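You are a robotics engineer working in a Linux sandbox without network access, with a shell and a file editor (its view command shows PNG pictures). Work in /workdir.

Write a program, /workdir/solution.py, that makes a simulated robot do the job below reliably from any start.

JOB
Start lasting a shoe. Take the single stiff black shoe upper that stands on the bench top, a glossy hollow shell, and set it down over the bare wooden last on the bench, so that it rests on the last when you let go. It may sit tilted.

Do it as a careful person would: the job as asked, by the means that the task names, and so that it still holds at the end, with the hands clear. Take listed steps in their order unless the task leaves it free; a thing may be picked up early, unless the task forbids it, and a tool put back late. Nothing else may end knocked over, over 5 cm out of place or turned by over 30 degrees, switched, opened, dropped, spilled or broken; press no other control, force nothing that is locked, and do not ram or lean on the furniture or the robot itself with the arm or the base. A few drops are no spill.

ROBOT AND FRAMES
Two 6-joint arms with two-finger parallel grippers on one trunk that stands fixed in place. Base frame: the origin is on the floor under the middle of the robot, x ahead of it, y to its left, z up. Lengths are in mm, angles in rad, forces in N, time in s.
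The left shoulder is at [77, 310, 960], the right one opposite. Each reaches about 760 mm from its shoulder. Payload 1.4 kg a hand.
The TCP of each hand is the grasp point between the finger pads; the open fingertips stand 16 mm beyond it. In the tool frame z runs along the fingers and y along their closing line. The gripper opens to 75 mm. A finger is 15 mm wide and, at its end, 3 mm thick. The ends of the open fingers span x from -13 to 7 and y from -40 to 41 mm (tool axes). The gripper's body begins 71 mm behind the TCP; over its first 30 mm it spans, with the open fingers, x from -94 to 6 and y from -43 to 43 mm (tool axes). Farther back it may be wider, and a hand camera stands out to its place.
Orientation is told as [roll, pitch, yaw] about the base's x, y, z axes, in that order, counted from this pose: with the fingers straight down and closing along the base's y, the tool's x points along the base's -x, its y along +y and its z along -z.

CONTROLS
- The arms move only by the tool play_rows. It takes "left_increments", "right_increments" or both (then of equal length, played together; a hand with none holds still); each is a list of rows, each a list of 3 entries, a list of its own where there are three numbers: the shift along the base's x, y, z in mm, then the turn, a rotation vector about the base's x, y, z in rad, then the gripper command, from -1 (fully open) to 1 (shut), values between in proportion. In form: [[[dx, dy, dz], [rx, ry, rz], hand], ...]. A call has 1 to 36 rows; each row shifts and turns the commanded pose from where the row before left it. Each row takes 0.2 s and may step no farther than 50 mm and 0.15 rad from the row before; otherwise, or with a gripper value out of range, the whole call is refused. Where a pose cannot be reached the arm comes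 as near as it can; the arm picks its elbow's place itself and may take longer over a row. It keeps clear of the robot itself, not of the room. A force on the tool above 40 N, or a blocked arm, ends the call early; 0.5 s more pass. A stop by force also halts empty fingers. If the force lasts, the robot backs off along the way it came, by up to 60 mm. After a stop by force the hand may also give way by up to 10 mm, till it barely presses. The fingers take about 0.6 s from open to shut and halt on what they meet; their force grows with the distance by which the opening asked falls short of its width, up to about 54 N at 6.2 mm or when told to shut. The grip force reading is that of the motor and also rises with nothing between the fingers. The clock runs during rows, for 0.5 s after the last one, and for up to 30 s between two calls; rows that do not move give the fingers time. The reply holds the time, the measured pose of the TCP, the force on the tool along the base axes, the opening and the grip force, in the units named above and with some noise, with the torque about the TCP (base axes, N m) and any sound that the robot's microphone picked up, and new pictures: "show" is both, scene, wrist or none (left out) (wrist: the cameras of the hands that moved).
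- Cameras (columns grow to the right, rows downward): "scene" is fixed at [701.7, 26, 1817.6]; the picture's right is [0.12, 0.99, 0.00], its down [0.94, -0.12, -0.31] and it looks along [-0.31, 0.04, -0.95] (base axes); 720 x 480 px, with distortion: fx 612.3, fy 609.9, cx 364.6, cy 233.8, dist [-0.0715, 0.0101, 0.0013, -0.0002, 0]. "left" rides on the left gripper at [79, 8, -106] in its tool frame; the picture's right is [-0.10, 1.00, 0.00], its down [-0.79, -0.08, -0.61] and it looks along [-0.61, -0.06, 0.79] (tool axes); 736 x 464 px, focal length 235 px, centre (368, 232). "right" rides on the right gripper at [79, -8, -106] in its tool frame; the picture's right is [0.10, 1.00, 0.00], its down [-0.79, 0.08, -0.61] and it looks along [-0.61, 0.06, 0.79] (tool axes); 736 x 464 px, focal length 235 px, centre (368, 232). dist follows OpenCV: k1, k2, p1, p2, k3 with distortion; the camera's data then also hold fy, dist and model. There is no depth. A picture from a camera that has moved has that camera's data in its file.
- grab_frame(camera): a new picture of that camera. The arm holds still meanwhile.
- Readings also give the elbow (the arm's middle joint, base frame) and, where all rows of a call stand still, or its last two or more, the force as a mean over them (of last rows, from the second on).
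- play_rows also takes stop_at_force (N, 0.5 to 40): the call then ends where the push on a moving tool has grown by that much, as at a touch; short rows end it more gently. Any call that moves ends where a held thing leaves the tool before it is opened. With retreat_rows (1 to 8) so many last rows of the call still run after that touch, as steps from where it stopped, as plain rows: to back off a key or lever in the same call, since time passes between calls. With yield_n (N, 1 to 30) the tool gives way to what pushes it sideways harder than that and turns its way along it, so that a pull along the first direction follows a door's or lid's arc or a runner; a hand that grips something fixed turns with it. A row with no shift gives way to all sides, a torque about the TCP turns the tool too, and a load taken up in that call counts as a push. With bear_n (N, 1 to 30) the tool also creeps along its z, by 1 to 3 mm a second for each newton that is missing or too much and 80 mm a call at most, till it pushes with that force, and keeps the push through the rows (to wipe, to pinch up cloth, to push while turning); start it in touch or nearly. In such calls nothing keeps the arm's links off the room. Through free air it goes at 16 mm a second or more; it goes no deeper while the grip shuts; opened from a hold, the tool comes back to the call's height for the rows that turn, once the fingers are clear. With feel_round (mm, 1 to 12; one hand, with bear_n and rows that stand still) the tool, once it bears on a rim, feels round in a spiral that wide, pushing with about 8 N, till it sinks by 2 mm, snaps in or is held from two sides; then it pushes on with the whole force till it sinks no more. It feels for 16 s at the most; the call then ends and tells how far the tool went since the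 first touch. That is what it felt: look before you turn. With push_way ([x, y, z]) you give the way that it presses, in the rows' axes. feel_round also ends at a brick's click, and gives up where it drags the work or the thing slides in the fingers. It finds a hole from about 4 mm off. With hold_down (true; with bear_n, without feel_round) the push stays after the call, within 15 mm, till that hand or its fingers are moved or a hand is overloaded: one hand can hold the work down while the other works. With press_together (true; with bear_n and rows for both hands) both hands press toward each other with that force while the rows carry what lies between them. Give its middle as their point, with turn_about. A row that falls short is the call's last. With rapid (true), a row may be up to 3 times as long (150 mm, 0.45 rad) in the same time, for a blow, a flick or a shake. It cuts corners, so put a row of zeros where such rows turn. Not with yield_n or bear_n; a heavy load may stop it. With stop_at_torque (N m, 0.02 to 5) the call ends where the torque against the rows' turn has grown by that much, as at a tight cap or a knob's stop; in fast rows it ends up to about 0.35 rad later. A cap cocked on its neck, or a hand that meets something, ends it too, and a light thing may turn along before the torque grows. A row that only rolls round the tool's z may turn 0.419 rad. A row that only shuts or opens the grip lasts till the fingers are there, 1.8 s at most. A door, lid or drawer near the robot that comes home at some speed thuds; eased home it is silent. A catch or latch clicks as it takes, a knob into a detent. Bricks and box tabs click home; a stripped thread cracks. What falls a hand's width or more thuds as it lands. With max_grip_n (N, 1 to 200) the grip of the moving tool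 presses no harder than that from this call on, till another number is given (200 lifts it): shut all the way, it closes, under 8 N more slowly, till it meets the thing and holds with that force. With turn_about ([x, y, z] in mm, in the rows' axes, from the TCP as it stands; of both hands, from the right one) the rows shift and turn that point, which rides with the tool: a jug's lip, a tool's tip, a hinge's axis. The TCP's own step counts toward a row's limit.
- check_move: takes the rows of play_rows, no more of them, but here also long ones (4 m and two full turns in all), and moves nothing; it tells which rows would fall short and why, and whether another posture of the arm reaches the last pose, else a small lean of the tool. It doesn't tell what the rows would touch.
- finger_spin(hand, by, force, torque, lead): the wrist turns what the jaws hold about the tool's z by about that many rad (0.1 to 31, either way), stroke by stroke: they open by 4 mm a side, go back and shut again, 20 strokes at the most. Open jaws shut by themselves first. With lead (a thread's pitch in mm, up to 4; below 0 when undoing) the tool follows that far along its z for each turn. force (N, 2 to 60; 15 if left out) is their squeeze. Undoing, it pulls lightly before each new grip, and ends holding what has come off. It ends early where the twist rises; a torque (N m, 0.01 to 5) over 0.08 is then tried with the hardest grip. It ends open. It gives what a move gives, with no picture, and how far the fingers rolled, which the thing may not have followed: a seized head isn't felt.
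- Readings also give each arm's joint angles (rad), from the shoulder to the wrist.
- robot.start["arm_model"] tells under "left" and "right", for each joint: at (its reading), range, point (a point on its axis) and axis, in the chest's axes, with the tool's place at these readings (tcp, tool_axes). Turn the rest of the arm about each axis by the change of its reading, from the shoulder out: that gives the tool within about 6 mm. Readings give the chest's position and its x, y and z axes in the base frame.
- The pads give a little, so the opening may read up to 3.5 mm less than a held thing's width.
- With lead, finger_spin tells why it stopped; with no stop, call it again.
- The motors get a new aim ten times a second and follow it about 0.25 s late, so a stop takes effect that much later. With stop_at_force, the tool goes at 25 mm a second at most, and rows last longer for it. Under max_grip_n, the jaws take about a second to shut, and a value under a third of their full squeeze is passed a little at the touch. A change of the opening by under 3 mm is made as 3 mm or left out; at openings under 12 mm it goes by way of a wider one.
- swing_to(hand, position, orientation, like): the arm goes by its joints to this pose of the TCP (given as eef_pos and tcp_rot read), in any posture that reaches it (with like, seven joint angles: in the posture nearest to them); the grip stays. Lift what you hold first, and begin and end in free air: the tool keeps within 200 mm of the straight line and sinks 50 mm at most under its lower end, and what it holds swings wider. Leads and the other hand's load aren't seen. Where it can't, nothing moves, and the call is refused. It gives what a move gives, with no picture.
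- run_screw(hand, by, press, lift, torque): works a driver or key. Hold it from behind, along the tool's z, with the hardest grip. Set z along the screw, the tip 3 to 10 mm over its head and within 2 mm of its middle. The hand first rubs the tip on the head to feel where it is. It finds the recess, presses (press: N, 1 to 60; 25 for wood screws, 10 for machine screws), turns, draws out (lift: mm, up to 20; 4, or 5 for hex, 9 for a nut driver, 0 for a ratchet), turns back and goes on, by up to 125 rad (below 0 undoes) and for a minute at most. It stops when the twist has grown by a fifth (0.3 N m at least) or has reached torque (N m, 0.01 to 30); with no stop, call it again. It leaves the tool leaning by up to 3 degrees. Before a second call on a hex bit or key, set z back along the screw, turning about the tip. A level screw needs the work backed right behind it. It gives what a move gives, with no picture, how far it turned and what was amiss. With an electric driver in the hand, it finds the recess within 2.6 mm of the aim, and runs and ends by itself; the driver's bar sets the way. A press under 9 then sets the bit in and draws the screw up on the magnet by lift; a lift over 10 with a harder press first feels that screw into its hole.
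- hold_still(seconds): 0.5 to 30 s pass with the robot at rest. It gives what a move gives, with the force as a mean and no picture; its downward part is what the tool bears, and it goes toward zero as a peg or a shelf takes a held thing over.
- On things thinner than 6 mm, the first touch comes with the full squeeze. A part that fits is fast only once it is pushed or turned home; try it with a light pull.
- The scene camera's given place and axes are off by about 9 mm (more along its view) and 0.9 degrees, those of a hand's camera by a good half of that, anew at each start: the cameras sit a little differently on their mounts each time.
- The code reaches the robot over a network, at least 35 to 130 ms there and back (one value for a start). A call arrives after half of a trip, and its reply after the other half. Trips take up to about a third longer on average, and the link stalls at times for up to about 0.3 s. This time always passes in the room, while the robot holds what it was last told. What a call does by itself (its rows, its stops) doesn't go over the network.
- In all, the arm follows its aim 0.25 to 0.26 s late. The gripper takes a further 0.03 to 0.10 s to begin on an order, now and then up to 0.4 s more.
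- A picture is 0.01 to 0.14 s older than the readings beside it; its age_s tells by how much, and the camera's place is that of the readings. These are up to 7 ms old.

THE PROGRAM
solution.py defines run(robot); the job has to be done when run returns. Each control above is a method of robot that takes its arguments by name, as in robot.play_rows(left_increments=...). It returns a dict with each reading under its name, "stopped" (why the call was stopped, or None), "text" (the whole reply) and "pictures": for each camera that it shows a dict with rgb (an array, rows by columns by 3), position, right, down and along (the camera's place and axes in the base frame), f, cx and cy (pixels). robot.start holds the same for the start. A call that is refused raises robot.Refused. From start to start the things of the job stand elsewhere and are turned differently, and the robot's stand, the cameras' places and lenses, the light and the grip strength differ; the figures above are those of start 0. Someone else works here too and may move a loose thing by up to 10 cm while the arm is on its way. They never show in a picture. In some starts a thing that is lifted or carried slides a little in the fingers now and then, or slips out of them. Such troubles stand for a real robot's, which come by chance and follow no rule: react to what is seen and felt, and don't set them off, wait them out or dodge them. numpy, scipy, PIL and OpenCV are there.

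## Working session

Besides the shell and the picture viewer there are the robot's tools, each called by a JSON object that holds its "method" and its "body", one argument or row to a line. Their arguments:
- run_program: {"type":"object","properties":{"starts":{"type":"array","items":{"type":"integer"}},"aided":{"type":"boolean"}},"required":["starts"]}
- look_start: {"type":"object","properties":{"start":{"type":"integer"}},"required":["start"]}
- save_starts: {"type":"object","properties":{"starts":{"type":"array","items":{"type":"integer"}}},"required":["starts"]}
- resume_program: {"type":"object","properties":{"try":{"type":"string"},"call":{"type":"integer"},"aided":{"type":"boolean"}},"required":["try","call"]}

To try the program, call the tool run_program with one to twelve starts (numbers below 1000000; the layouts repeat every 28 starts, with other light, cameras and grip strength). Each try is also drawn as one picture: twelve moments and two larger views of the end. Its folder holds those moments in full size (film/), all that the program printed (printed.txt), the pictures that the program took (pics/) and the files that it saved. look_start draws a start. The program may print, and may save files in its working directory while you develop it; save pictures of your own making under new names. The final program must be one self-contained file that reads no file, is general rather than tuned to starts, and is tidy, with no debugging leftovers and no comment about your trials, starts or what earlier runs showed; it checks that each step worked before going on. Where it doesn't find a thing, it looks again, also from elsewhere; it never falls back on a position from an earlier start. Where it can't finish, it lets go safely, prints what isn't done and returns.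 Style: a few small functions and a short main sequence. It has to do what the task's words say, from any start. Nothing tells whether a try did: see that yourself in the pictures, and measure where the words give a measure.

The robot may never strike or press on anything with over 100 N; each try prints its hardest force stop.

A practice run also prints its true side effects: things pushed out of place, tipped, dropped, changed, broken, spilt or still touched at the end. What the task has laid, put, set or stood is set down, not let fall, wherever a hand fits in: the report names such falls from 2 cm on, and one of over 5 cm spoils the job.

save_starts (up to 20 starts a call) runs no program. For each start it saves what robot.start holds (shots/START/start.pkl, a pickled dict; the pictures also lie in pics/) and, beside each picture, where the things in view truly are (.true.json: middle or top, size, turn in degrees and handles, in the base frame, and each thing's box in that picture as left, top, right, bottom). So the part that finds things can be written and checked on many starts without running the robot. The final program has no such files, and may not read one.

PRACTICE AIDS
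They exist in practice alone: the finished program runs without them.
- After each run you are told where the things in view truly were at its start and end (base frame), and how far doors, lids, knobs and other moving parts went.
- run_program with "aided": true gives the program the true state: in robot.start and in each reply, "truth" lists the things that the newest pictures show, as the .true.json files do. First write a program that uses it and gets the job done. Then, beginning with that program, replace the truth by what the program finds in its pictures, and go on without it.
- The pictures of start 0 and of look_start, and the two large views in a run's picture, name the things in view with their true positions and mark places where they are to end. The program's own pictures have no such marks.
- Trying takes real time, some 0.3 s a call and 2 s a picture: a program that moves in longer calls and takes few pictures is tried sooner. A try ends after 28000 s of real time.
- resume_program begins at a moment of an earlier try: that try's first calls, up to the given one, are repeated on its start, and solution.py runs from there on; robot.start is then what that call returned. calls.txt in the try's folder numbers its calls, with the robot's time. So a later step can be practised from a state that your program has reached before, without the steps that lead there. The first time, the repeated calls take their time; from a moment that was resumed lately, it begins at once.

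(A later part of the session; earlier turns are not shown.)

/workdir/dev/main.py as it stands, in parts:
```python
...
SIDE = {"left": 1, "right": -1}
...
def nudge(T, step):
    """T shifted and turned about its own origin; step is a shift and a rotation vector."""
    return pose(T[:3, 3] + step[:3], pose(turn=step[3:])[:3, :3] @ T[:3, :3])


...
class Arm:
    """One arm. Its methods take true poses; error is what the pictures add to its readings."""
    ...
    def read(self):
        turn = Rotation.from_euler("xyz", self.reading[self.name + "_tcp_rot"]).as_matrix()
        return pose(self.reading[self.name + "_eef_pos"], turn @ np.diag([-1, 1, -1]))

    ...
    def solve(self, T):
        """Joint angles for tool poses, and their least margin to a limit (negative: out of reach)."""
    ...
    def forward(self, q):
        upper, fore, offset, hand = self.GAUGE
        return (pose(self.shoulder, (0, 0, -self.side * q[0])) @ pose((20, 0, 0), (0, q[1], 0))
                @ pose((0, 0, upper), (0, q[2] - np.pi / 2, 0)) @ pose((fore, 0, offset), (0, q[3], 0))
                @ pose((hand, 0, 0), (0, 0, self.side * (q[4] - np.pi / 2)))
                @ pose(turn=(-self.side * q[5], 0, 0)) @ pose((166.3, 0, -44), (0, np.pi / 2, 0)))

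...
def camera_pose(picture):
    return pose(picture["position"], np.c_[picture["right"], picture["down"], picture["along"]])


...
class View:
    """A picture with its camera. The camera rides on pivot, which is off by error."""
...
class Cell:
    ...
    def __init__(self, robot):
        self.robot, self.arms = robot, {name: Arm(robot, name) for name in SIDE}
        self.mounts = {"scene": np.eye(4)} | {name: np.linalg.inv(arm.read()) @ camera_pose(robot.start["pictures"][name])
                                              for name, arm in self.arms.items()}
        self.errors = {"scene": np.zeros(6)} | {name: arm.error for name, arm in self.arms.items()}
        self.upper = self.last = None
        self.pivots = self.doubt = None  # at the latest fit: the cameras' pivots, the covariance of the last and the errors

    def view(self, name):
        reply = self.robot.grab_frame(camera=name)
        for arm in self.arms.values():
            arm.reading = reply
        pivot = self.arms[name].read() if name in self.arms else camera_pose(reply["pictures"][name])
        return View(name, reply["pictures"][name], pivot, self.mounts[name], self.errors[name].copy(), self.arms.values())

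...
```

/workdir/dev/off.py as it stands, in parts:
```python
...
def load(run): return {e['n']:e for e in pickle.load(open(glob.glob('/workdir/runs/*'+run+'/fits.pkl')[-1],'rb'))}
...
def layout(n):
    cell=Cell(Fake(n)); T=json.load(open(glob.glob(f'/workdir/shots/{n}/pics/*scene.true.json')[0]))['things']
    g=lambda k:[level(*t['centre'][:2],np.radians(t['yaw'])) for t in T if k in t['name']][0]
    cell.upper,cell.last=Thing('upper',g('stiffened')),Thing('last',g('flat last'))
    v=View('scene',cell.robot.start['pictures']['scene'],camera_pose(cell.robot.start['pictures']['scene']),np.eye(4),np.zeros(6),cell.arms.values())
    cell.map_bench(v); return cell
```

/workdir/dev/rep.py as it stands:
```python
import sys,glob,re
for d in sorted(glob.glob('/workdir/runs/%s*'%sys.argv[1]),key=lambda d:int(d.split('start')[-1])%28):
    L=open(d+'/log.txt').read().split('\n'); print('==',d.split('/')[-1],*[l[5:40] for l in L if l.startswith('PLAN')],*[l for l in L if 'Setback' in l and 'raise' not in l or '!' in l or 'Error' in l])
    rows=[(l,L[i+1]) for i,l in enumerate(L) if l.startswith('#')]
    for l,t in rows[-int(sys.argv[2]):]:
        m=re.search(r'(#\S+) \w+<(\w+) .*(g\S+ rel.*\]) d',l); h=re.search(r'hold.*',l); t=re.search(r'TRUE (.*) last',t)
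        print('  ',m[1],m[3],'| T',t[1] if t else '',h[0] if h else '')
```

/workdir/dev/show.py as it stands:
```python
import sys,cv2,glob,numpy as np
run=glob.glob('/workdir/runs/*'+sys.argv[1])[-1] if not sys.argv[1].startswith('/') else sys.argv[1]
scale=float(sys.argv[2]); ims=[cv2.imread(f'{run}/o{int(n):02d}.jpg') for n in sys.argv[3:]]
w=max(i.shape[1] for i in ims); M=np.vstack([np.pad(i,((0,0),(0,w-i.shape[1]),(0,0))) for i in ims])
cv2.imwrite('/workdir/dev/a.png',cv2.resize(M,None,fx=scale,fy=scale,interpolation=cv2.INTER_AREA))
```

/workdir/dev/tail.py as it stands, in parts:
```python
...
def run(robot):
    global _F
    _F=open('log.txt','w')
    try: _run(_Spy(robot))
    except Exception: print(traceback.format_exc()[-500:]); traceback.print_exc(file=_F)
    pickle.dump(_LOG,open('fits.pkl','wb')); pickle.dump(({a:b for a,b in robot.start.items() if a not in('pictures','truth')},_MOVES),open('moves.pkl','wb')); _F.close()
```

{"method": "run_program", "body": {
  "starts": [17,45,56,28,3,31,5,33],
  "aided": true
}}

```text
start 17: the program ran to its end; ended at 2 s after 2 calls; force stops 0; side effects: none; picture: runs/016_start17/film.png
truly, at the start (base frame, mm): stiffened upper middle [465.0, 171.0, 829.0], turned -16.0 degrees; right-foot square-toed flat last middle [447.0, -105.0, 839.0], turned -22.0 degrees; lasting margin middle [671.0, -148.0, 900.0], its own corners [[740.0, -120.0, 887.0], [622.0, -119.0, 914.0], [622.0, -172.0, 914.0], [740.0, -188.0, 887.0]], 44% lying open; lasting margin middle [671.0, -2.0, 901.0], its own corners [[740.0, 37.0, 887.0], [622.0, 22.0, 915.0], [622.0, -31.0, 916.0], [740.0, -31.0, 887.0]], 49% lying open; bench stove knob middle [650.0, 558.0, 858.0], turned to 0.0 degrees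 (shut 0.0, open 150.0)
truly, at the end (base frame, mm): stiffened upper middle [465.0, 171.0, 829.0], turned -16.0 degrees; right-foot square-toed flat last middle [447.0, -105.0, 839.0], turned -22.0 degrees; lasting margin middle [671.0, -148.0, 900.0], its own corners [[740.0, -120.0, 887.0], [622.0, -119.0, 914.0], [622.0, -172.0, 914.0], [740.0, -188.0, 887.0]], 44% lying open; lasting margin middle [671.0, -2.0, 901.0], its own corners [[740.0, 37.0, 887.0], [622.0, 22.0, 915.0], [622.0, -31.0, 916.0], [740.0, -31.0, 887.0]], 49% lying open
truly, parts that move: bench stove knob turns from 0 (shut) to 150 (open) degrees: 0 at the start, 0 to 0 on the way, 0 at the end
e] = true_mount(self.view(name), arm.opening())
                                   ~~~~~~~~~^^^^^^
  File "solution.py", line 511, in view
    pivot = self.arms[name].read() if name in self.arms else camera_pose(reply["pictures"][name])
            ~~~~~~~~~~~~~~~~~~~~^^
  File "solution.py", line 197, in read
    turn = Rotation.from_euler("xyz", self.reading[self.name + "_tcp_rot"]).as_matrix()
                                      ~~~~~~~~~~~~^^^^^^^^^^^^^^^^^^^^^^^^
KeyError: 'left_tcp_rot'

start 45: the program ran to its end; ended at 4 s after 2 calls; force stops 0; side effects: none; picture: runs/016_start45/film.png
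truly, at the start (base frame, mm): stiffened upper middle [465.0, 171.0, 829.0], turned -16.0 degrees; right-foot square-toed flat last middle [447.0, -105.0, 839.0], turned -22.0 degrees; lasting margin middle [671.0, -2.0, 901.0], its own corners [[740.0, 37.0, 887.0], [622.0, 22.0, 915.0], [622.0, -31.0, 916.0], [740.0, -31.0, 887.0]], 49% lying open; lasting margin middle [671.0, -148.0, 900.0], its own corners [[740.0, -120.0, 887.0], [622.0, -119.0, 914.0], [622.0, -172.0, 914.0], [740.0, -188.0, 887.0]], 44% lying open
truly, at the end (base frame, mm): stiffened upper middle [465.0, 171.0, 829.0], turned -16.0 degrees; right-foot square-toed flat last middle [447.0, -105.0, 839.0], turned -22.0 degrees; lasting margin middle [671.0, -2.0, 901.0], its own corners [[740.0, 37.0, 887.0], [622.0, 22.0, 915.0], [622.0, -31.0, 916.0], [740.0, -31.0, 887.0]], 49% lying open; lasting margin middle [671.0, -148.0, 900.0], its own corners [[740.0, -120.0, 887.0], [622.0, -119.0, 914.0], [622.0, -172.0, 914.0], [740.0, -188.0, 887.0]], 44% lying open
e] = true_mount(self.view(name), arm.opening())
                                   ~~~~~~~~~^^^^^^
  File "solution.py", line 511, in view
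    pivot = self.arms[name].read() if name in self.arms else camera_pose(reply["pictures"][name])
            ~~~~~~~~~~~~~~~~~~~~^^
  File "solution.py", line 197, in read
    turn = Rotation.from_euler("xyz", self.reading[self.name + "_tcp_rot"]).as_matrix()
                                      ~~~~~~~~~~~~^^^^^^^^^^^^^^^^^^^^^^^^
KeyError: 'left_tcp_rot'

start 56: the program ran to its end; ended at 2 s after 2 calls; force stops 0; side effects: none; picture: runs/016_start56/film.png
truly, at the start (base frame, mm): stiffened upper middle [503.0, 181.0, 829.0], turned 149.0 degrees; right-foot square-toed flat last middle [458.0, -217.0, 839.0], turned 107.0 degrees
truly, at the end (base frame, mm): stiffened upper middle [503.0, 181.0, 829.0], turned 149.0 degrees; right-foot square-toed flat last middle [458.0, -217.0, 839.0], turned 107.0 degrees
e] = true_mount(self.view(name), arm.opening())
                                   ~~~~~~~~~^^^^^^
  File "solution.py", line 511, in view
    pivot = self.arms[name].read() if name in self.arms else camera_pose(reply["pictures"][name])
            ~~~~~~~~~~~~~~~~~~~~^^
  File "solution.py", line 197, in read
    turn = Rotation.from_euler("xyz", self.reading[self.name + "_tcp_rot"]).as_matrix()
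                                      ~~~~~~~~~~~~^^^^^^^^^^^^^^^^^^^^^^^^
KeyError: 'left_tcp_rot'

start 28: the program ran to its end; ended at 2 s after 2 calls; force stops 0; side effects: none; picture: runs/016_start28/film.png
truly, at the start (base frame, mm): stiffened upper middle [503.0, 181.0, 829.0], turned 149.0 degrees; right-foot square-toed flat last middle [458.0, -217.0, 839.0], turned 107.0 degrees
truly, at the end (base frame, mm): stiffened upper middle [503.0, 181.0, 829.0], turned 149.0 degrees; right-foot square-toed flat last middle [458.0, -217.0, 839.0], turned 107.0 degrees
e] = true_mount(self.view(name), arm.opening())
                                   ~~~~~~~~~^^^^^^
  File "solution.py", line 511, in view
    pivot = self.arms[name].read() if name in self.arms else camera_pose(reply["pictures"][name])
            ~~~~~~~~~~~~~~~~~~~~^^
  File "solution.py", line 197, in read
    turn = Rotation.from_euler("xyz", self.reading[self.name + "_tcp_rot"]).as_matrix()
                                      ~~~~~~~~~~~~^^^^^^^^^^^^^^^^^^^^^^^^
KeyError: 'left_tcp_rot'

start 3: the program ran to its end; ended at 3 s after 2 calls; force stops 0; side effects: none; picture: runs/016_start3/film.png
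truly, at the start (base frame, mm): stiffened upper middle [530.0, 177.0, 829.0], turned 114.0 degrees; right-foot square-toed flat last middle [546.0, -48.0, 839.0], turned -178.0 degrees
truly, at the end (base frame, mm): stiffened upper middle [530.0, 177.0, 829.0], turned 114.0 degrees; right-foot square-toed flat last middle [546.0, -48.0, 839.0], turned -178.0 degrees
e] = true_mount(self.view(name), arm.opening())
                                   ~~~~~~~~~^^^^^^
  File "solution.py", line 511, in view
    pivot = self.arms[name].read() if name in self.arms else camera_pose(reply["pictures"][name])
            ~~~~~~~~~~~~~~~~~~~~^^
  File "solution.py", line 197, in read
    turn = Rotation.from_euler("xyz", self.reading[self.name + "_tcp_rot"]).as_matrix()
                                      ~~~~~~~~~~~~^^^^^^^^^^^^^^^^^^^^^^^^
KeyError: 'left_tcp_rot'

start 31: the program ran to its end; ended at 4 s after 2 calls; force stops 0; side effects: none; picture: runs/016_start31/film.png
truly, at the start (base frame, mm): stiffened upper middle [530.0, 177.0, 829.0], turned 114.0 degrees; right-foot square-toed flat last middle [546.0, -48.0, 839.0], turned -178.0 degrees
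truly, at the end (base frame, mm): stiffened upper middle [530.0, 177.0, 829.0], turned 114.0 degrees; right-foot square-toed flat last middle [546.0, -48.0, 839.0], turned -178.0 degrees
e] = true_mount(self.view(name), arm.opening())
                                   ~~~~~~~~~^^^^^^
  File "solution.py", line 511, in view
    pivot = self.arms[name].read() if name in self.arms else camera_pose(reply["pictures"][name])
            ~~~~~~~~~~~~~~~~~~~~^^
  File "solution.py", line 197, in read
    turn = Rotation.from_euler("xyz", self.reading[self.name + "_tcp_rot"]).as_matrix()
                                      ~~~~~~~~~~~~^^^^^^^^^^^^^^^^^^^^^^^^
KeyError: 'left_tcp_rot'

start 5: the program ran to its end; ended at 2 s after 2 calls; force stops 0; side effects: none; picture: runs/016_start5/film.png
truly, at the start (base frame, mm): stiffened upper middle [458.0, 269.0, 829.0], turned -176.0 degrees; right-foot square-toed flat last middle [460.0, -139.0, 839.0], turned 73.0 degrees; lasting margin middle [671.0, -148.0, 900.0], its own corners [[740.0, -120.0, 887.0], [622.0, -119.0, 914.0], [622.0, -172.0, 914.0], [740.0, -188.0, 887.0]], 44% lying open; lasting margin middle [671.0, -2.0, 901.0], its own corners [[740.0, 37.0, 887.0], [622.0, 22.0, 915.0], [622.0, -31.0, 916.0], [740.0, -31.0, 887.0]], 49% lying open; bench stove knob middle [650.0, 558.0, 858.0], turned to 0.0 degrees (shut 0.0, open 150.0)
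truly, at the end (base frame, mm): stiffened upper middle [458.0, 269.0, 829.0], turned -176.0 degrees; right-foot square-toed flat last middle [460.0, -139.0, 839.0], turned 73.0 degrees; lasting margin middle [671.0, -148.0, 900.0], its own corners [[740.0, -120.0, 887.0], [622.0, -119.0, 914.0], [622.0, -172.0, 914.0], [740.0, -188.0, 887.0]], 44% lying open; lasting margin middle [671.0, -2.0, 901.0], its own corners [[740.0, 37.0, 887.0], [622.0, 22.0, 915.0], [622.0, -31.0, 916.0], [740.0, -31.0, 887.0]], 49% lying open
truly, parts that move: bench stove knob turns from 0 (shut) to 150 (open) degrees: 0 at the start, 0 to 0 on the way, 0 at the end
e] = true_mount(self.view(name), arm.opening())
                                   ~~~~~~~~~^^^^^^
  File "solution.py", line 511, in view
    pivot = self.arms[name].read() if name in self.arms else camera_pose(reply["pictures"][name])
            ~~~~~~~~~~~~~~~~~~~~^^
  File "solution.py", line 197, in read
    turn = Rotation.from_euler("xyz", self.reading[self.name + "_tcp_rot"]).as_matrix()
                                      ~~~~~~~~~~~~^^^^^^^^^^^^^^^^^^^^^^^^
KeyError: 'left_tcp_rot'

start 33: the program ran to its end; ended at 3 s after 2 calls; force stops 0; side effects: none; picture: runs/016_start33/film.png
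truly, at the start (base frame, mm): stiffened upper middle [458.0, 269.0, 829.0], turned -176.0 degrees; right-foot square-toed flat last middle [460.0, -139.0, 839.0], turned 73.0 degrees; lasting margin middle [671.0, -148.0, 900.0], its own corners [[740.0, -120.0, 887.0], [622.0, -119.0, 914.0], [622.0, -172.0, 914.0], [740.0, -188.0, 887.0]], 44% lying open; lasting margin middle [671.0, -2.0, 901.0], its own corners [[740.0, 37.0, 887.0], [622.0, 22.0, 915.0], [622.0, -31.0, 916.0], [740.0, -31.0, 887.0]], 49% lying open; bench stove knob middle [650.0, 558.0, 858.0], turned to 0.0 degrees (shut 0.0, open 150.0)
truly, at the end (base frame, mm): stiffened upper middle [458.0, 269.0, 829.0], turned -176.0 degrees; right-foot square-toed flat last middle [460.0, -139.0, 839.0], turned 73.0 degrees; lasting margin middle [671.0, -148.0, 900.0], its own corners [[740.0, -120.0, 887.0], [622.0, -119.0, 914.0], [622.0, -172.0, 914.0], [740.0, -188.0, 887.0]], 44% lying open; lasting margin middle [671.0, -2.0, 901.0], its own corners [[740.0, 37.0, 887.0], [622.0, 22.0, 915.0], [622.0, -31.0, 916.0], [740.0, -31.0, 887.0]], 49% lying open
truly, parts that move: bench stove knob turns from 0 (shut) to 150 (open) degrees: 0 at the start, 0 to 0 on the way, 0 at the end
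e] = true_mount(self.view(name), arm.opening())
                                   ~~~~~~~~~^^^^^^
  File "solution.py", line 511, in view
    pivot = self.arms[name].read() if name in self.arms else camera_pose(reply["pictures"][name])
            ~~~~~~~~~~~~~~~~~~~~^^
  File "solution.py", line 197, in read
    turn = Rotation.from_euler("xyz", self.reading[self.name + "_tcp_rot"]).as_matrix()
                                      ~~~~~~~~~~~~^^^^^^^^^^^^^^^^^^^^^^^^
KeyError: 'left_tcp_rot'
```

```bash
cd /workdir/dev; python3 rep.py 016 6
```

```text
== 016_start28 KeyError: 'left_tcp_rot'
== 016_start56 KeyError: 'left_tcp_rot'
== 016_start3 KeyError: 'left_tcp_rot'
== 016_start31 KeyError: 'left_tcp_rot'
== 016_start33 KeyError: 'left_tcp_rot'
== 016_start5 KeyError: 'left_tcp_rot'
== 016_start45 KeyError: 'left_tcp_rot'
== 016_start17 KeyError: 'left_tcp_rot'
```

```bash
cd /workdir/dev; python3 - <<'EOF'
s=open('main.py').read()
def rep(a,b):
    global s
    assert s.count(a)==1,a
    s=s.replace(a,b)
rep('''        self.mounts = {"scene": np.eye(4)} | {name: np.linalg.inv(arm.read()) @ camera_pose(robot.start["pictures"][name])
                                              for name, arm in self.arms.items()}
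''','''        self.told = {"scene": np.eye(4)} | {name: np.linalg.inv(arm.read()) @ camera_pose(robot.start["pictures"][name])
                                            for name, arm in self.arms.items()}
        self.mounts = dict(self.told)  # each camera's pose on its pivot, as told and as found
''')
rep('''        reply = self.robot.grab_frame(camera=name)
        for arm in self.arms.values():
            arm.reading = reply
        pivot = self.arms[name].read() if name in self.arms else camera_pose(reply["pictures"][name])
        return View(name, reply["pictures"][name], pivot,''','''        picture = self.robot.grab_frame(camera=name)["pictures"][name]
        pivot = camera_pose(picture) @ np.linalg.inv(self.told[name])
        return View(name, picture, pivot,''')
open('main.py','w').write(s)
s=open('tail.py').read()
rep("print(traceback.format_exc()[-500:]);","print(traceback.format_exc().strip().split('\\n')[-1]);")
open('tail.py','w').write(s)
EOF
cat main.py tail.py exp.py > ../solution.py
```

```text
(no output)
```

{"method": "run_program", "body": {
  "starts": [28,3,33],
  "aided": true
}}

```text
start 28: the program ran to its end; ended at 110 s after 66 calls; force stops 0; side effects: none; picture: runs/017_start28/film.png
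truly, at the start (base frame, mm): stiffened upper middle [503.0, 181.0, 829.0], turned 149.0 degrees; right-foot square-toed flat last middle [458.0, -217.0, 839.0], turned 107.0 degrees
truly, at the end (base frame, mm): stiffened upper middle [460.0, -167.0, 857.0], turned 125.0 degrees; right-foot square-toed flat last middle [458.0, -217.0, 839.0], turned 106.0 degrees
truly, parts that move: bench stove knob turns from 0 (shut) to 150 (open) degrees: 0 at the start, 0 to 0 on the way, 0 at the end; pincer handle turns from 0 (shut) to 42 (open) degrees: 10 at the start, 10 to 10 on the way, 10 at the end
PLAN left 16 None near/far 385 685
force 15

start 3: the program ran to its end; ended at 65 s after 65 calls; force stops 0; side effects: none; picture: runs/017_start3/film.png
truly, at the start (base frame, mm): stiffened upper middle [530.0, 177.0, 829.0], turned 114.0 degrees; right-foot square-toed flat last middle [546.0, -48.0, 839.0], turned -178.0 degrees
truly, at the end (base frame, mm): stiffened upper middle [540.0, -76.0, 857.0], turned -172.0 degrees; right-foot square-toed flat last middle [546.0, -48.0, 839.0], turned -178.0 degrees
truly, parts that move: bench stove knob turns from 0 (shut) to 150 (open) degrees: 0 at the start, 0 to 0 on the way, 0 at the end; pincer handle turns from 0 (shut) to 42 (open) degrees: 10 at the start, 10 to 10 on the way, 10 at the end
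PLAN left 35 None near/far 440 740
force 8

start 33: the program ran to its end; ended at 65 s after 66 calls; force stops 0; side effects: none; picture: runs/017_start33/film.png
truly, at the start (base frame, mm): stiffened upper middle [458.0, 269.0, 829.0], turned -176.0 degrees; right-foot square-toed flat last middle [460.0, -139.0, 839.0], turned 73.0 degrees; lasting margin middle [671.0, -148.0, 900.0], its own corners [[740.0, -120.0, 887.0], [622.0, -119.0, 914.0], [622.0, -172.0, 914.0], [740.0, -188.0, 887.0]], 44% lying open; lasting margin middle [671.0, -2.0, 901.0], its own corners [[740.0, 37.0, 887.0], [622.0, 22.0, 915.0], [622.0, -31.0, 916.0], [740.0, -31.0, 887.0]], 49% lying open; bench stove knob middle [650.0, 558.0, 858.0], turned to 0.0 degrees (shut 0.0, open 150.0)
truly, at the end (base frame, mm): stiffened upper middle [463.0, -122.0, 869.0], turned 73.0 degrees; right-foot square-toed flat last middle [460.0, -139.0, 839.0], turned 73.0 degrees; lasting margin middle [671.0, -148.0, 900.0], its own corners [[740.0, -120.0, 887.0], [622.0, -119.0, 914.0], [622.0, -172.0, 914.0], [740.0, -188.0, 887.0]], 44% lying open
truly, parts that move: bench stove knob turns from 0 (shut) to 150 (open) degrees: 0 at the start, 0 to 0 on the way, 0 at the end; pincer handle turns from 0 (shut) to 42 (open) degrees: 10 at the start, 10 to 10 on the way, 10 at the end
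PLAN left 18 None near/far 335 615
force 15
```

```bash
cd /workdir/dev; python3 rep.py 017 7
```

```text
== 017_start28 left 16 None near/far 385 685   ! the upper is not where it was expected   ! the upper is not where it was expected   ! the upper is not where it was expected
   #13/52 g0.00 rel(13 0 50|17 14 8) c[20, -8, 77] | T c[16, -32, 58] dyaw 7 tilt 43 
   #14/52 g0.00 rel(16 16 49|17 13 15) c[24, 9, 76] | T c[16, -32, 58] dyaw 7 tilt 43 
   #15/56 g0.00 rel(13 0 47|16 15 7) c[20, -7, 74] | T c[15, -34, 57] dyaw 9 tilt 41 
   #16/56 g0.00 rel(16 9 48|16 15 7) c[24, 3, 75] | T c[15, -34, 57] dyaw 9 tilt 41 
   #17/60 g0.00 rel(32 -0 36|10 18 -2) c[41, -6, 63] | T c[48, -13, 57] dyaw 20 tilt 38 
   #18/60 g0.00 rel(34 13 37|10 19 4) c[44, 8, 64] | T c[48, -13, 57] dyaw 20 tilt 38 
   #19/66 g0.00 rel(40 -2 45|37 10 18) c[49, -18, 68] | T c[48, -16, 57] dyaw 19 tilt 41 
== 017_start3 left 35 None near/far 440 740   ! the upper is not where it was expected
   #7/39 g0.03 rel(11 6 56|2 13 -0) c[17, 7, 85] | T c[20, 9, 80] dyaw 0 tilt 14 hold(-6 -3 -5|3 -0 3)
   #8/43 g0.03 rel(10 7 47|1 13 -0) c[17, 7, 76] | T c[20, 9, 72] dyaw 0 tilt 15 hold(-6 -3 -6|3 -0 3)
   #9/47 g0.05 rel(10 7 44|1 14 1) c[17, 7, 73] | T c[20, 9, 68] dyaw 1 tilt 15 hold(-5 -3 -6|4 0 3)
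   #10/51 g0.00 rel(9 8 44|-3 12 1) c[15, 10, 73] | T c[19, 12, 69] dyaw 1 tilt 16 
   #11/55 g0.00 rel(0 13 26|-18 9 1) c[5, 22, 54] | T c[10, 29, 58] dyaw 6 tilt 26 
   #12/59 g0.00 rel(-0 16 35|-21 11 6) c[4, 27, 61] | T c[7, 28, 57] dyaw 6 tilt 25 
   #13/65 g0.00 rel(-1 17 35|-22 11 6) c[3, 28, 62] | T c[7, 28, 57] dyaw 6 tilt 25 
== 017_start33 left 18 None near/far 335 615
   #7/40 g0.09 rel(10 6 65|1 14 0) c[17, 1, 97] | T c[18, 5, 90] dyaw 1 tilt 14 hold(-6 -1 -4|3 3 -1)
   #8/44 g0.09 rel(10 5 58|1 14 0) c[18, 1, 89] | T c[19, 4, 83] dyaw 1 tilt 15 hold(-6 -1 -3|3 4 -1)
   #9/48 g0.11 rel(11 5 45|2 14 0) c[18, 0, 77] | T c[19, 4, 70] dyaw 1 tilt 14 hold(-6 -1 -3|3 4 -1)
   #10/52 g0.00 rel(9 5 46|8 14 -0) c[16, 1, 74] | T c[17, 1, 69] dyaw 1 tilt 17 
   #11/56 g0.00 rel(8 5 47|11 15 -1) c[16, -1, 74] | T c[17, 0, 69] dyaw 1 tilt 19 
   #12/60 g0.00 rel(9 6 46|9 14 -1) c[16, 1, 73] | T c[17, 2, 69] dyaw 0 tilt 18 
   #13/66 g0.00 rel(5 4 41|9 14 -3) c[12, -1, 69] | T c[17, 2, 69] dyaw 0 tilt 18 
```

```bash
cd /workdir/dev; grep -v "TRUE" ../runs/017_start28/log.txt | cut -c1-250 | sed -n 2,34p; python3 rep.py 017_start28 14 | head -9; python3 show.py 017_start28 0.6 5 9 11
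```

```text
PLAN left 16 None near/far 385 685
   . 14.5 jaws<<lambda><pick l 3 [300.2, 256.5, 1131.6] F [1.2, 1.3, -0.4] w 24.1 0.1 
   . 19.1 swing<pick<_run l 20 [485.8, 196.1, 963.2] F [0.5, 1.1, 2.9] w 24.1 0.0 
   . 20.3 move<pick<_run l 3 [491.7, 191.8, 906.6] F [-1.8, 1.2, 3.2] w 24.1 0.1 
#2/15 follow<pick U(502 185 800|0 -0 149) g0.00 rel(366 -164 2|-0 -0 41) c[366, -164, 31] d2/1 s537/537 l712/738 r812/812 | s525/556 l91/124 r262/265
   . 21.7 move<pick<_run l 3 [530.8, 202.9, 871.8] F [-3.1, 0.6, 1.3] w 24.1 0.1 
#3/19 follow<pick U(501 186 800|0 0 149) g0.00 rel(367 -164 2|-0 -0 41) c[367, -164, 31] d2/0 s423/423 l593/625 r665/665 | s539/556 l74/79 r265/265
   . 24.0 move<pick<_run l 7 [570.4, 196.9, 849.5] F [-6.6, 0.5, 2.7] w 24.1 0.0 
   . 26.7 jaws<<lambda><pick l 3 [573.3, 195.9, 851.9] F [-2.2, -0.3, 1.3] w 1.8 17.6 
   . 27.8 jaws<<lambda><pick l 3 [573.3, 196.0, 852.0] F [-1.6, 0.2, 0.9] w 5.8 0.0 
   . 29.2 jaws<<lambda><pick l 3 [573.8, 195.7, 852.6] F [-2.0, 0.2, 1.8] w 1.4 34.0 
   . 30.7 move<pick<_run l 5 [569.5, 197.1, 870.5] F [-0.6, 0.1, -2.8] w 1.4 34.6 
#4/27 follow<look_at_load U(501 199 818|-3 -3 146) g0.01 rel(381 -168 19|-3 -3 38) c[379, -168, 49] d23/1 s270/270 l507/511 r455/475 | s539/556 l102/102 r258/265 hold(-10 -2 -2|-1 -0 -5)
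   . 38.9 move<carry<_run l 36 [559.9, -108.6, 965.1] F [-6.8, 7.2, -1.4] w 1.4 34.8 
   . 42.2 move<carry<_run l 15 [518.4, -228.2, 967.1] F [-3.2, 6.2, 0.1] w 1.4 34.3  left hand out of reach, approached as far as the arm can: row 14 (row 14: the arm is stretched; short by 6.0 mm and 0.0 rad)
#5/32 follow<look_at_load U(468 -193 910|-2 1 108) g0.00 rel(17 -16 110|-2 0 0) c[17, -15, 139] d8/2 s309/328 l504/520 r555/568 | s6/6 l51/73 r94/94 hold(-9 -2 -2|-1 0 -5)
   . 45.5 move<_run<run l 12 [498.6, -222.3, 929.5] F [5.6, -8.0, -0.9] w 1.8 16.9 
#6/36 follow<look_at_load U(447 -197 866|2 11 109) g0.01 rel(21 6 66|2 11 1) c[26, 4, 95] d3/0 s335/335 l507/518 r443/443 | s0/0 l31/87 r22/22 hold(-9 -2 -1|-1 0 -6)
#7/36 follow<look_at_load U(447 -197 866|2 11 109) g0.01 rel(18 7 66|2 11 3) c[23, 6, 95] d3/6 s335/335 l506/518 r443/443 | s0/0 l51/87 r23/23 hold(-9 -2 -1|-1 0 -6)
   . 55.1 move<_run<run l 4 [496.4, -225.9, 924.9] F [6.5, -8.7, -1.4] w 1.8 17.2 
#8/40 follow<look_at_load U(447 -201 859|2 14 105) g0.00 rel(13 9 59|2 14 -1) c[20, 8, 88] d1/0 s344/344 l469/513 r448/448 | s0/0 l36/83 r18/18 hold(-9 -1 -2|-1 1 -6)
#9/40 follow<look_at_load U(447 -201 859|2 14 105) g0.00 rel(13 10 59|2 14 -3) c[20, 9, 87] d2/6 s344/344 l469/513 r448/448 | s0/0 l31/80 r18/23 hold(-9 -1 -2|-1 1 -6)
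   . 63.9 move<_run<run l 3 [502.1, -221.9, 926.9] F [0.8, -1.5, 0.5] w 1.8 17.2 
#10/44 follow<look_at_load U(452 -200 861|2 14 108) g0.01 rel(14 4 61|1 14 1) c[21, 3, 90] d2/2 s350/350 l515/517 r450/450 | s0/0 l38/89 r22/22 hold(-9 -2 -2|-1 0 -6)
#11/44 follow<look_at_load U(452 -200 861|2 14 108) g0.01 rel(15 4 61|1 14 0) c[22, 3, 90] d2/2 s350/350 l515/517 r450/450 | s0/0 l39/84 r23/23 hold(-9 -2 -2|-1 0 -6)
   . 73.6 move<_run<run l 4 [503.1, -224.2, 911.6] F [-2.7, 2.3, 1.0] w 1.8 17.0 
#12/48 follow<look_at_load U(453 -202 846|2 14 109) g0.05 rel(12 4 46|2 14 1) c[19, 1, 76] d1/1 s346/346 l499/501 r431/431 | s0/0 l64/113 r16/16 hold(-9 -2 -1|-1 0 -5)
   . 75.3 jaws<<lambda><_run l 3 [503.8, -224.8, 910.3] F [-2.2, 3.1, 0.8] w 5.4 0.1 
#13/52 follow<_look_free U(456 -200 850|18 14 114) g0.00 rel(13 0 50|17 14 8) c[20, -8, 77] d32/4 s123/320 l219/551 r126/266 | s0/0 l34/183 r18/18
#14/52 follow<_look_free U(454 -200 849|18 14 116) g0.00 rel(16 16 49|17 13 15) c[24, 9, 76] d31/25 s123/320 l206/552 r139/291 | s0/16 l26/217 r0/0
  ! the upper is not where it was expected
   . 84.5 jaws<<lambda><_run l 3 [507.7, -224.4, 915.4] F [-1.3, 1.3, 0.7] w 25.6 0.1 
#15/56 follow<_look_free U(456 -201 847|16 15 114) g0.00 rel(13 0 47|16 15 7) c[20, -7, 74] d27/0 s90/314 l225/622 r111/320 | s0/12 l0/188 r13/13
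== 017_start28 left 16 None near/far 385 685   ! the upper is not where it was expected   ! the upper is not where it was expected   ! the upper is not where it was expected
   #6/36 g0.01 rel(21 6 66|2 11 1) c[26, 4, 95] | T c[29, 5, 91] dyaw 1 tilt 12 hold(-9 -2 -1|-1 0 -6)
   #7/36 g0.01 rel(18 7 66|2 11 3) c[23, 6, 95] | T c[29, 5, 91] dyaw 1 tilt 12 hold(-9 -2 -1|-1 0 -6)
   #8/40 g0.00 rel(13 9 59|2 14 -1) c[20, 8, 88] | T c[25, 8, 84] dyaw -2 tilt 15 hold(-9 -1 -2|-1 1 -6)
   #9/40 g0.00 rel(13 10 59|2 14 -3) c[20, 9, 87] | T c[25, 8, 84] dyaw -2 tilt 15 hold(-9 -1 -2|-1 1 -6)
   #10/44 g0.01 rel(14 4 61|1 14 1) c[21, 3, 90] | T c[26, 3, 86] dyaw 1 tilt 15 hold(-9 -2 -2|-1 0 -6)
   #11/44 g0.01 rel(15 4 61|1 14 0) c[22, 3, 90] | T c[26, 3, 86] dyaw 1 tilt 15 hold(-9 -2 -2|-1 0 -6)
   #12/48 g0.05 rel(12 4 46|2 14 1) c[19, 1, 76] | T c[23, 1, 71] dyaw 1 tilt 15 hold(-9 -2 -1|-1 0 -5)
   #13/52 g0.00 rel(13 0 50|17 14 8) c[20, -8, 77] | T c[16, -32, 58] dyaw 7 tilt 43 
```

View /workdir/dev/a.png

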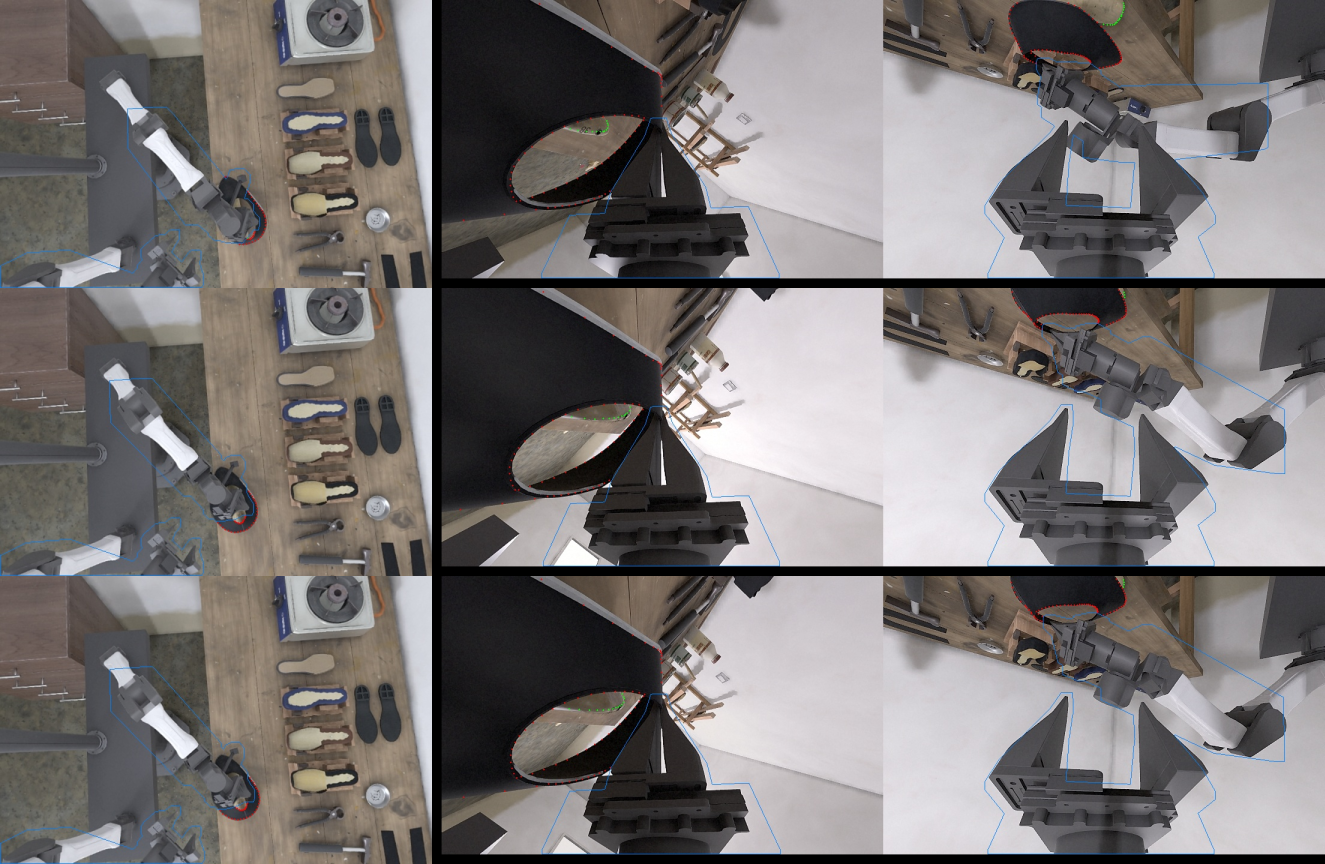

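```bash
cd /workdir/dev; cat > fr.py <<'EOF'
from off import *
import sys
np.set_printoptions(precision=1,suppress=True,linewidth=200)
for p in sorted(glob.glob('/workdir/runs/%s*/moves.pkl'%sys.argv[1])):
    start,MV=pickle.load(open(p,'rb'))
    class R: pass
    R.start=start; arms={n:Arm(R,n) for n in SIDE}; D={n:[] for n in SIDE}
    for k,out in MV:
        n='left' if 'left_increments' in k else 'right'; a=arms[n]; qs=[a.solve(a.command)[0]]
        for d,r,g in k[n+'_increments']: a.command=nudge(a.command,np.r_[d,r]); qs.append(a.solve(a.command)[0])
        q0=a.solve(a.read())[0]; a.reading=out; q=a.solve(a.read())[0]
        D[n].append((qs[-1]-q,q-q0,qs[-1]-qs[max(0,len(qs)-4)],q))
    n=max(D,key=lambda n:len(D[n])); print(p,n)
    for s,dq,dl,q in D[n]:
        if np.abs(dl).max()>1e-6: print(' slack',s*1000,' lastcmd',np.round(dl*1000),' moved',np.round(dq*1000))
EOF
python3 fr.py 017_start3 | cut -c1-190 | head -34
python3 - <<'EOF'
from off import *
c=layout(0); a=c.arms['right']
for q in (a.REST,a.REST+(0,0,0,0.3,0,0),[0.2,-0.6,1.75,1.5,0.7,-0.6]):
    T=a.forward(np.array(q)); C=T@c.told['right']; print(T[:3,3].round(),C[:3,3].round(),C[:3,:3].T.round(2).tolist())
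EOF
```

```text
/workdir/runs/017_start3/moves.pkl left
 slack [ -5.5   2.1  -4.9   6.9 -10.8  -4.5]  lastcmd [ 180. -178.   46.  -90. -207.   16.]  moved [ 545. -537.  144. -277. -611.   52.]
 slack [ -2.4  12.3  -7.9   0.1 -12.5   0.9]  lastcmd [ 13. 209. -86. -64. -85.  59.]  moved [  63. 1171. -484. -360. -478.  327.]
 slack [-2.8 16.  -0.8  8.5 -2.6 -7.6]  lastcmd [  -4.   71.   83. -130.   10.   -2.]  moved [  -3.   68.   76. -139.    0.    7.]
 slack [-0.2 -2.   4.2 -1.2  7.5  3.8]  lastcmd [  96.  -17.  204. -315.   48.  155.]  moved [  93.    1.  199. -306.   38.  143.]
 slack [ 5.4  9.5 -0.4 -7.2 13.8  5.3]  lastcmd [ 38.  31.  -8. -73.  20.  60.]  moved [  75.   20.   22. -180.   45.  146.]
 slack [  2.4 -19.2 -10.2   6.9  13.1  -2.5]  lastcmd [ -0. -37. -25.  63.  -0.  -0.]  moved [ -0. -35. -29.  95.   5.   0.]
 slack [  2.8  12.4 -10.5  -1.3   9.1   5.8]  lastcmd [  54.   80. -141.   84.  109.   59.]  moved [ 583.  -54. -142. -349. 1489. 1056.]
 slack [  4.1   8.1   8.5 -12.9   3.9  -4.8]  lastcmd [  12.   12.   58. -135.   23.  -37.]  moved [  46.    7.  243. -483.   97. -110.]
 slack [ 3.   6.5  6.2 -8.5  3.7 -5.6]  lastcmd [  2.  28.  22. -54.  -1.  -4.]  moved [   4.   55.   51. -113.   -1.   -7.]
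 slack [  3.7   5.8  12.2 -16.7   8.4  -4.5]  lastcmd [  2.  19.  13. -41.   6.  -2.]  moved [  1.  20.   7. -32.   1.  -3.]
 slack [ 2.3  4.5 13.6 -7.   4.9 -0.2]  lastcmd [  1.  11.  12. -30.   8.   2.]  moved [  3.  12.  11. -40.  12.  -2.]
 slack [  6.3 -19.7   7.8   1.   12.8  12.9]  lastcmd [ 27. -56.  89. -29.  26.   8.]  moved [ 48. -90. 190. -66.  44.   2.]
 slack [  6.7 -17.9  -9.4  16.5  11.   11.5]  lastcmd [  -0. -140.  -51.  192.   -0.   -0.]  moved [  -0. -142.  -34.  176.    2.    1.]
 slack [-13.8  -0.3 -10.3  12.7 -12.1 -17.8]  lastcmd [-108. -117.  -12.  207. -147. -183.]  moved [ -913. -1033.  -104.  1798. -1247. -1555.]
/workdir/runs/017_start33/moves.pkl left
 slack [ 6.  -3.4  3.3 -7.1 -3.2  1.6]  lastcmd [ 186. -177.   44.  -89. -207.   23.]  moved [ 553. -527.  129. -260. -618.   67.]
 slack [ 2.4 13.3  2.9 -8.4  9.2  0.8]  lastcmd [ 85.  91.  31. -95. 207.  72.]  moved [ 623.  657.  224. -687. 1507.  525.]
 slack [ 1.9 13.5  4.5 -1.9 10.  -1.5]  lastcmd [   2.   97.  116. -225.   34.  -14.]  moved [   2.   96.  114. -231.   33.  -12.]
 slack [ -3.5  10.3   8.  -11.7  -4.8  -5.4]  lastcmd [-134.   70.   79. -269.  -93. -164.]  moved [-129.   73.   76. -259.  -79. -160.]
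 slack [ -4.    8.1  -4.4 -16.1  -6.8  -8.1]  lastcmd [-41.  57. -21. -68. -25. -46.]  moved [ -97.  105.  -14. -150.  -69.  -96.]
 slack [  0.6 -14.4 -14.9  17.8  -6.6   7.9]  lastcmd [ -0. -53. -26.  79.  -0.  -0.]  moved [ -0. -69. -26. 124.  -4.  -1.]
 slack [  4.9  11.3 -14.7  -4.3  -1.4  -4.5]  lastcmd [  4.  29. -36. -23. -98. -83.]  moved [ 571.   91. -481.  124. -451. -413.]
 slack [ -3.9  14.3 -21.5  13.6  -9.1  -1.3]  lastcmd [  -9.   74. -134.   87. -144. -110.]  moved [ -16.  248. -411.  150. -634. -476.]
 slack [ -4.6 -17.8   2.1  -9.4  -5.4   4.4]  lastcmd [-12.  -8.  60. -88. -27.  47.]  moved [ -39.   -9.  195. -268. -101.  145.]
 slack [ -4.4  -5.2   5.5 -13.6  -5.4  -0.9]  lastcmd [  0.  12.  45. -75.   0.  -5.]  moved [ -0.  -0.  41. -71.   0.   1.]
 slack [-3.9 15.1 -1.  -6.5 -7.5 -6.9]  lastcmd [ -0.  23.  11. -23.  -2.  -6.]  moved [ -1.  10.  21. -38.  -0.  -1.]
 slack [-1.9 19.4 -3.3  0.3  1.5 -4.6]  lastcmd [ 2. 30. -2. -5.  2. -6.]  moved [ -0.  26.   0. -11.  -7.  -9.]
 slack [ -2.4 -13.3   3.7  -6.9  -2.3  -1.5]  lastcmd [-19. -73.  83.  -6. -16. -11.]  moved [ -38. -116.  170.  -10.  -26.  -25.]
 slack [ -0.2 -12.2 -12.2   7.4  -0.4  -0.4]  lastcmd [   0.  -82. -120.  202.    0.   -0.]  moved [  -2.  -83. -104.  188.   -2.   -1.]
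 slack [-5.2 -0.9  1.9 11.9 -8.7 -1.7]  lastcmd [-154. -179.   37.  206.  -31.   94.]  moved [ -866. -1026.   194.  1160.  -165.   534.]
[ 300. -259. 1132.] [ 205. -352. 1138.] [[-0.69, 0.72, -0.08], [-0.02, 0.08, 1.0], [0.72, 0.69, -0.04]]
[ 237. -250. 1107.] [ 148. -344. 1138.] [[-0.68, 0.71, 0.16], [0.27, 0.04, 0.96], [0.68, 0.7, -0.22]]
[ 168. -165. 1139.] [ 124. -291. 1135.] [[-0.92, 0.32, 0.21], [0.19, -0.1, 0.98], [0.33, 0.94, 0.04]]
```

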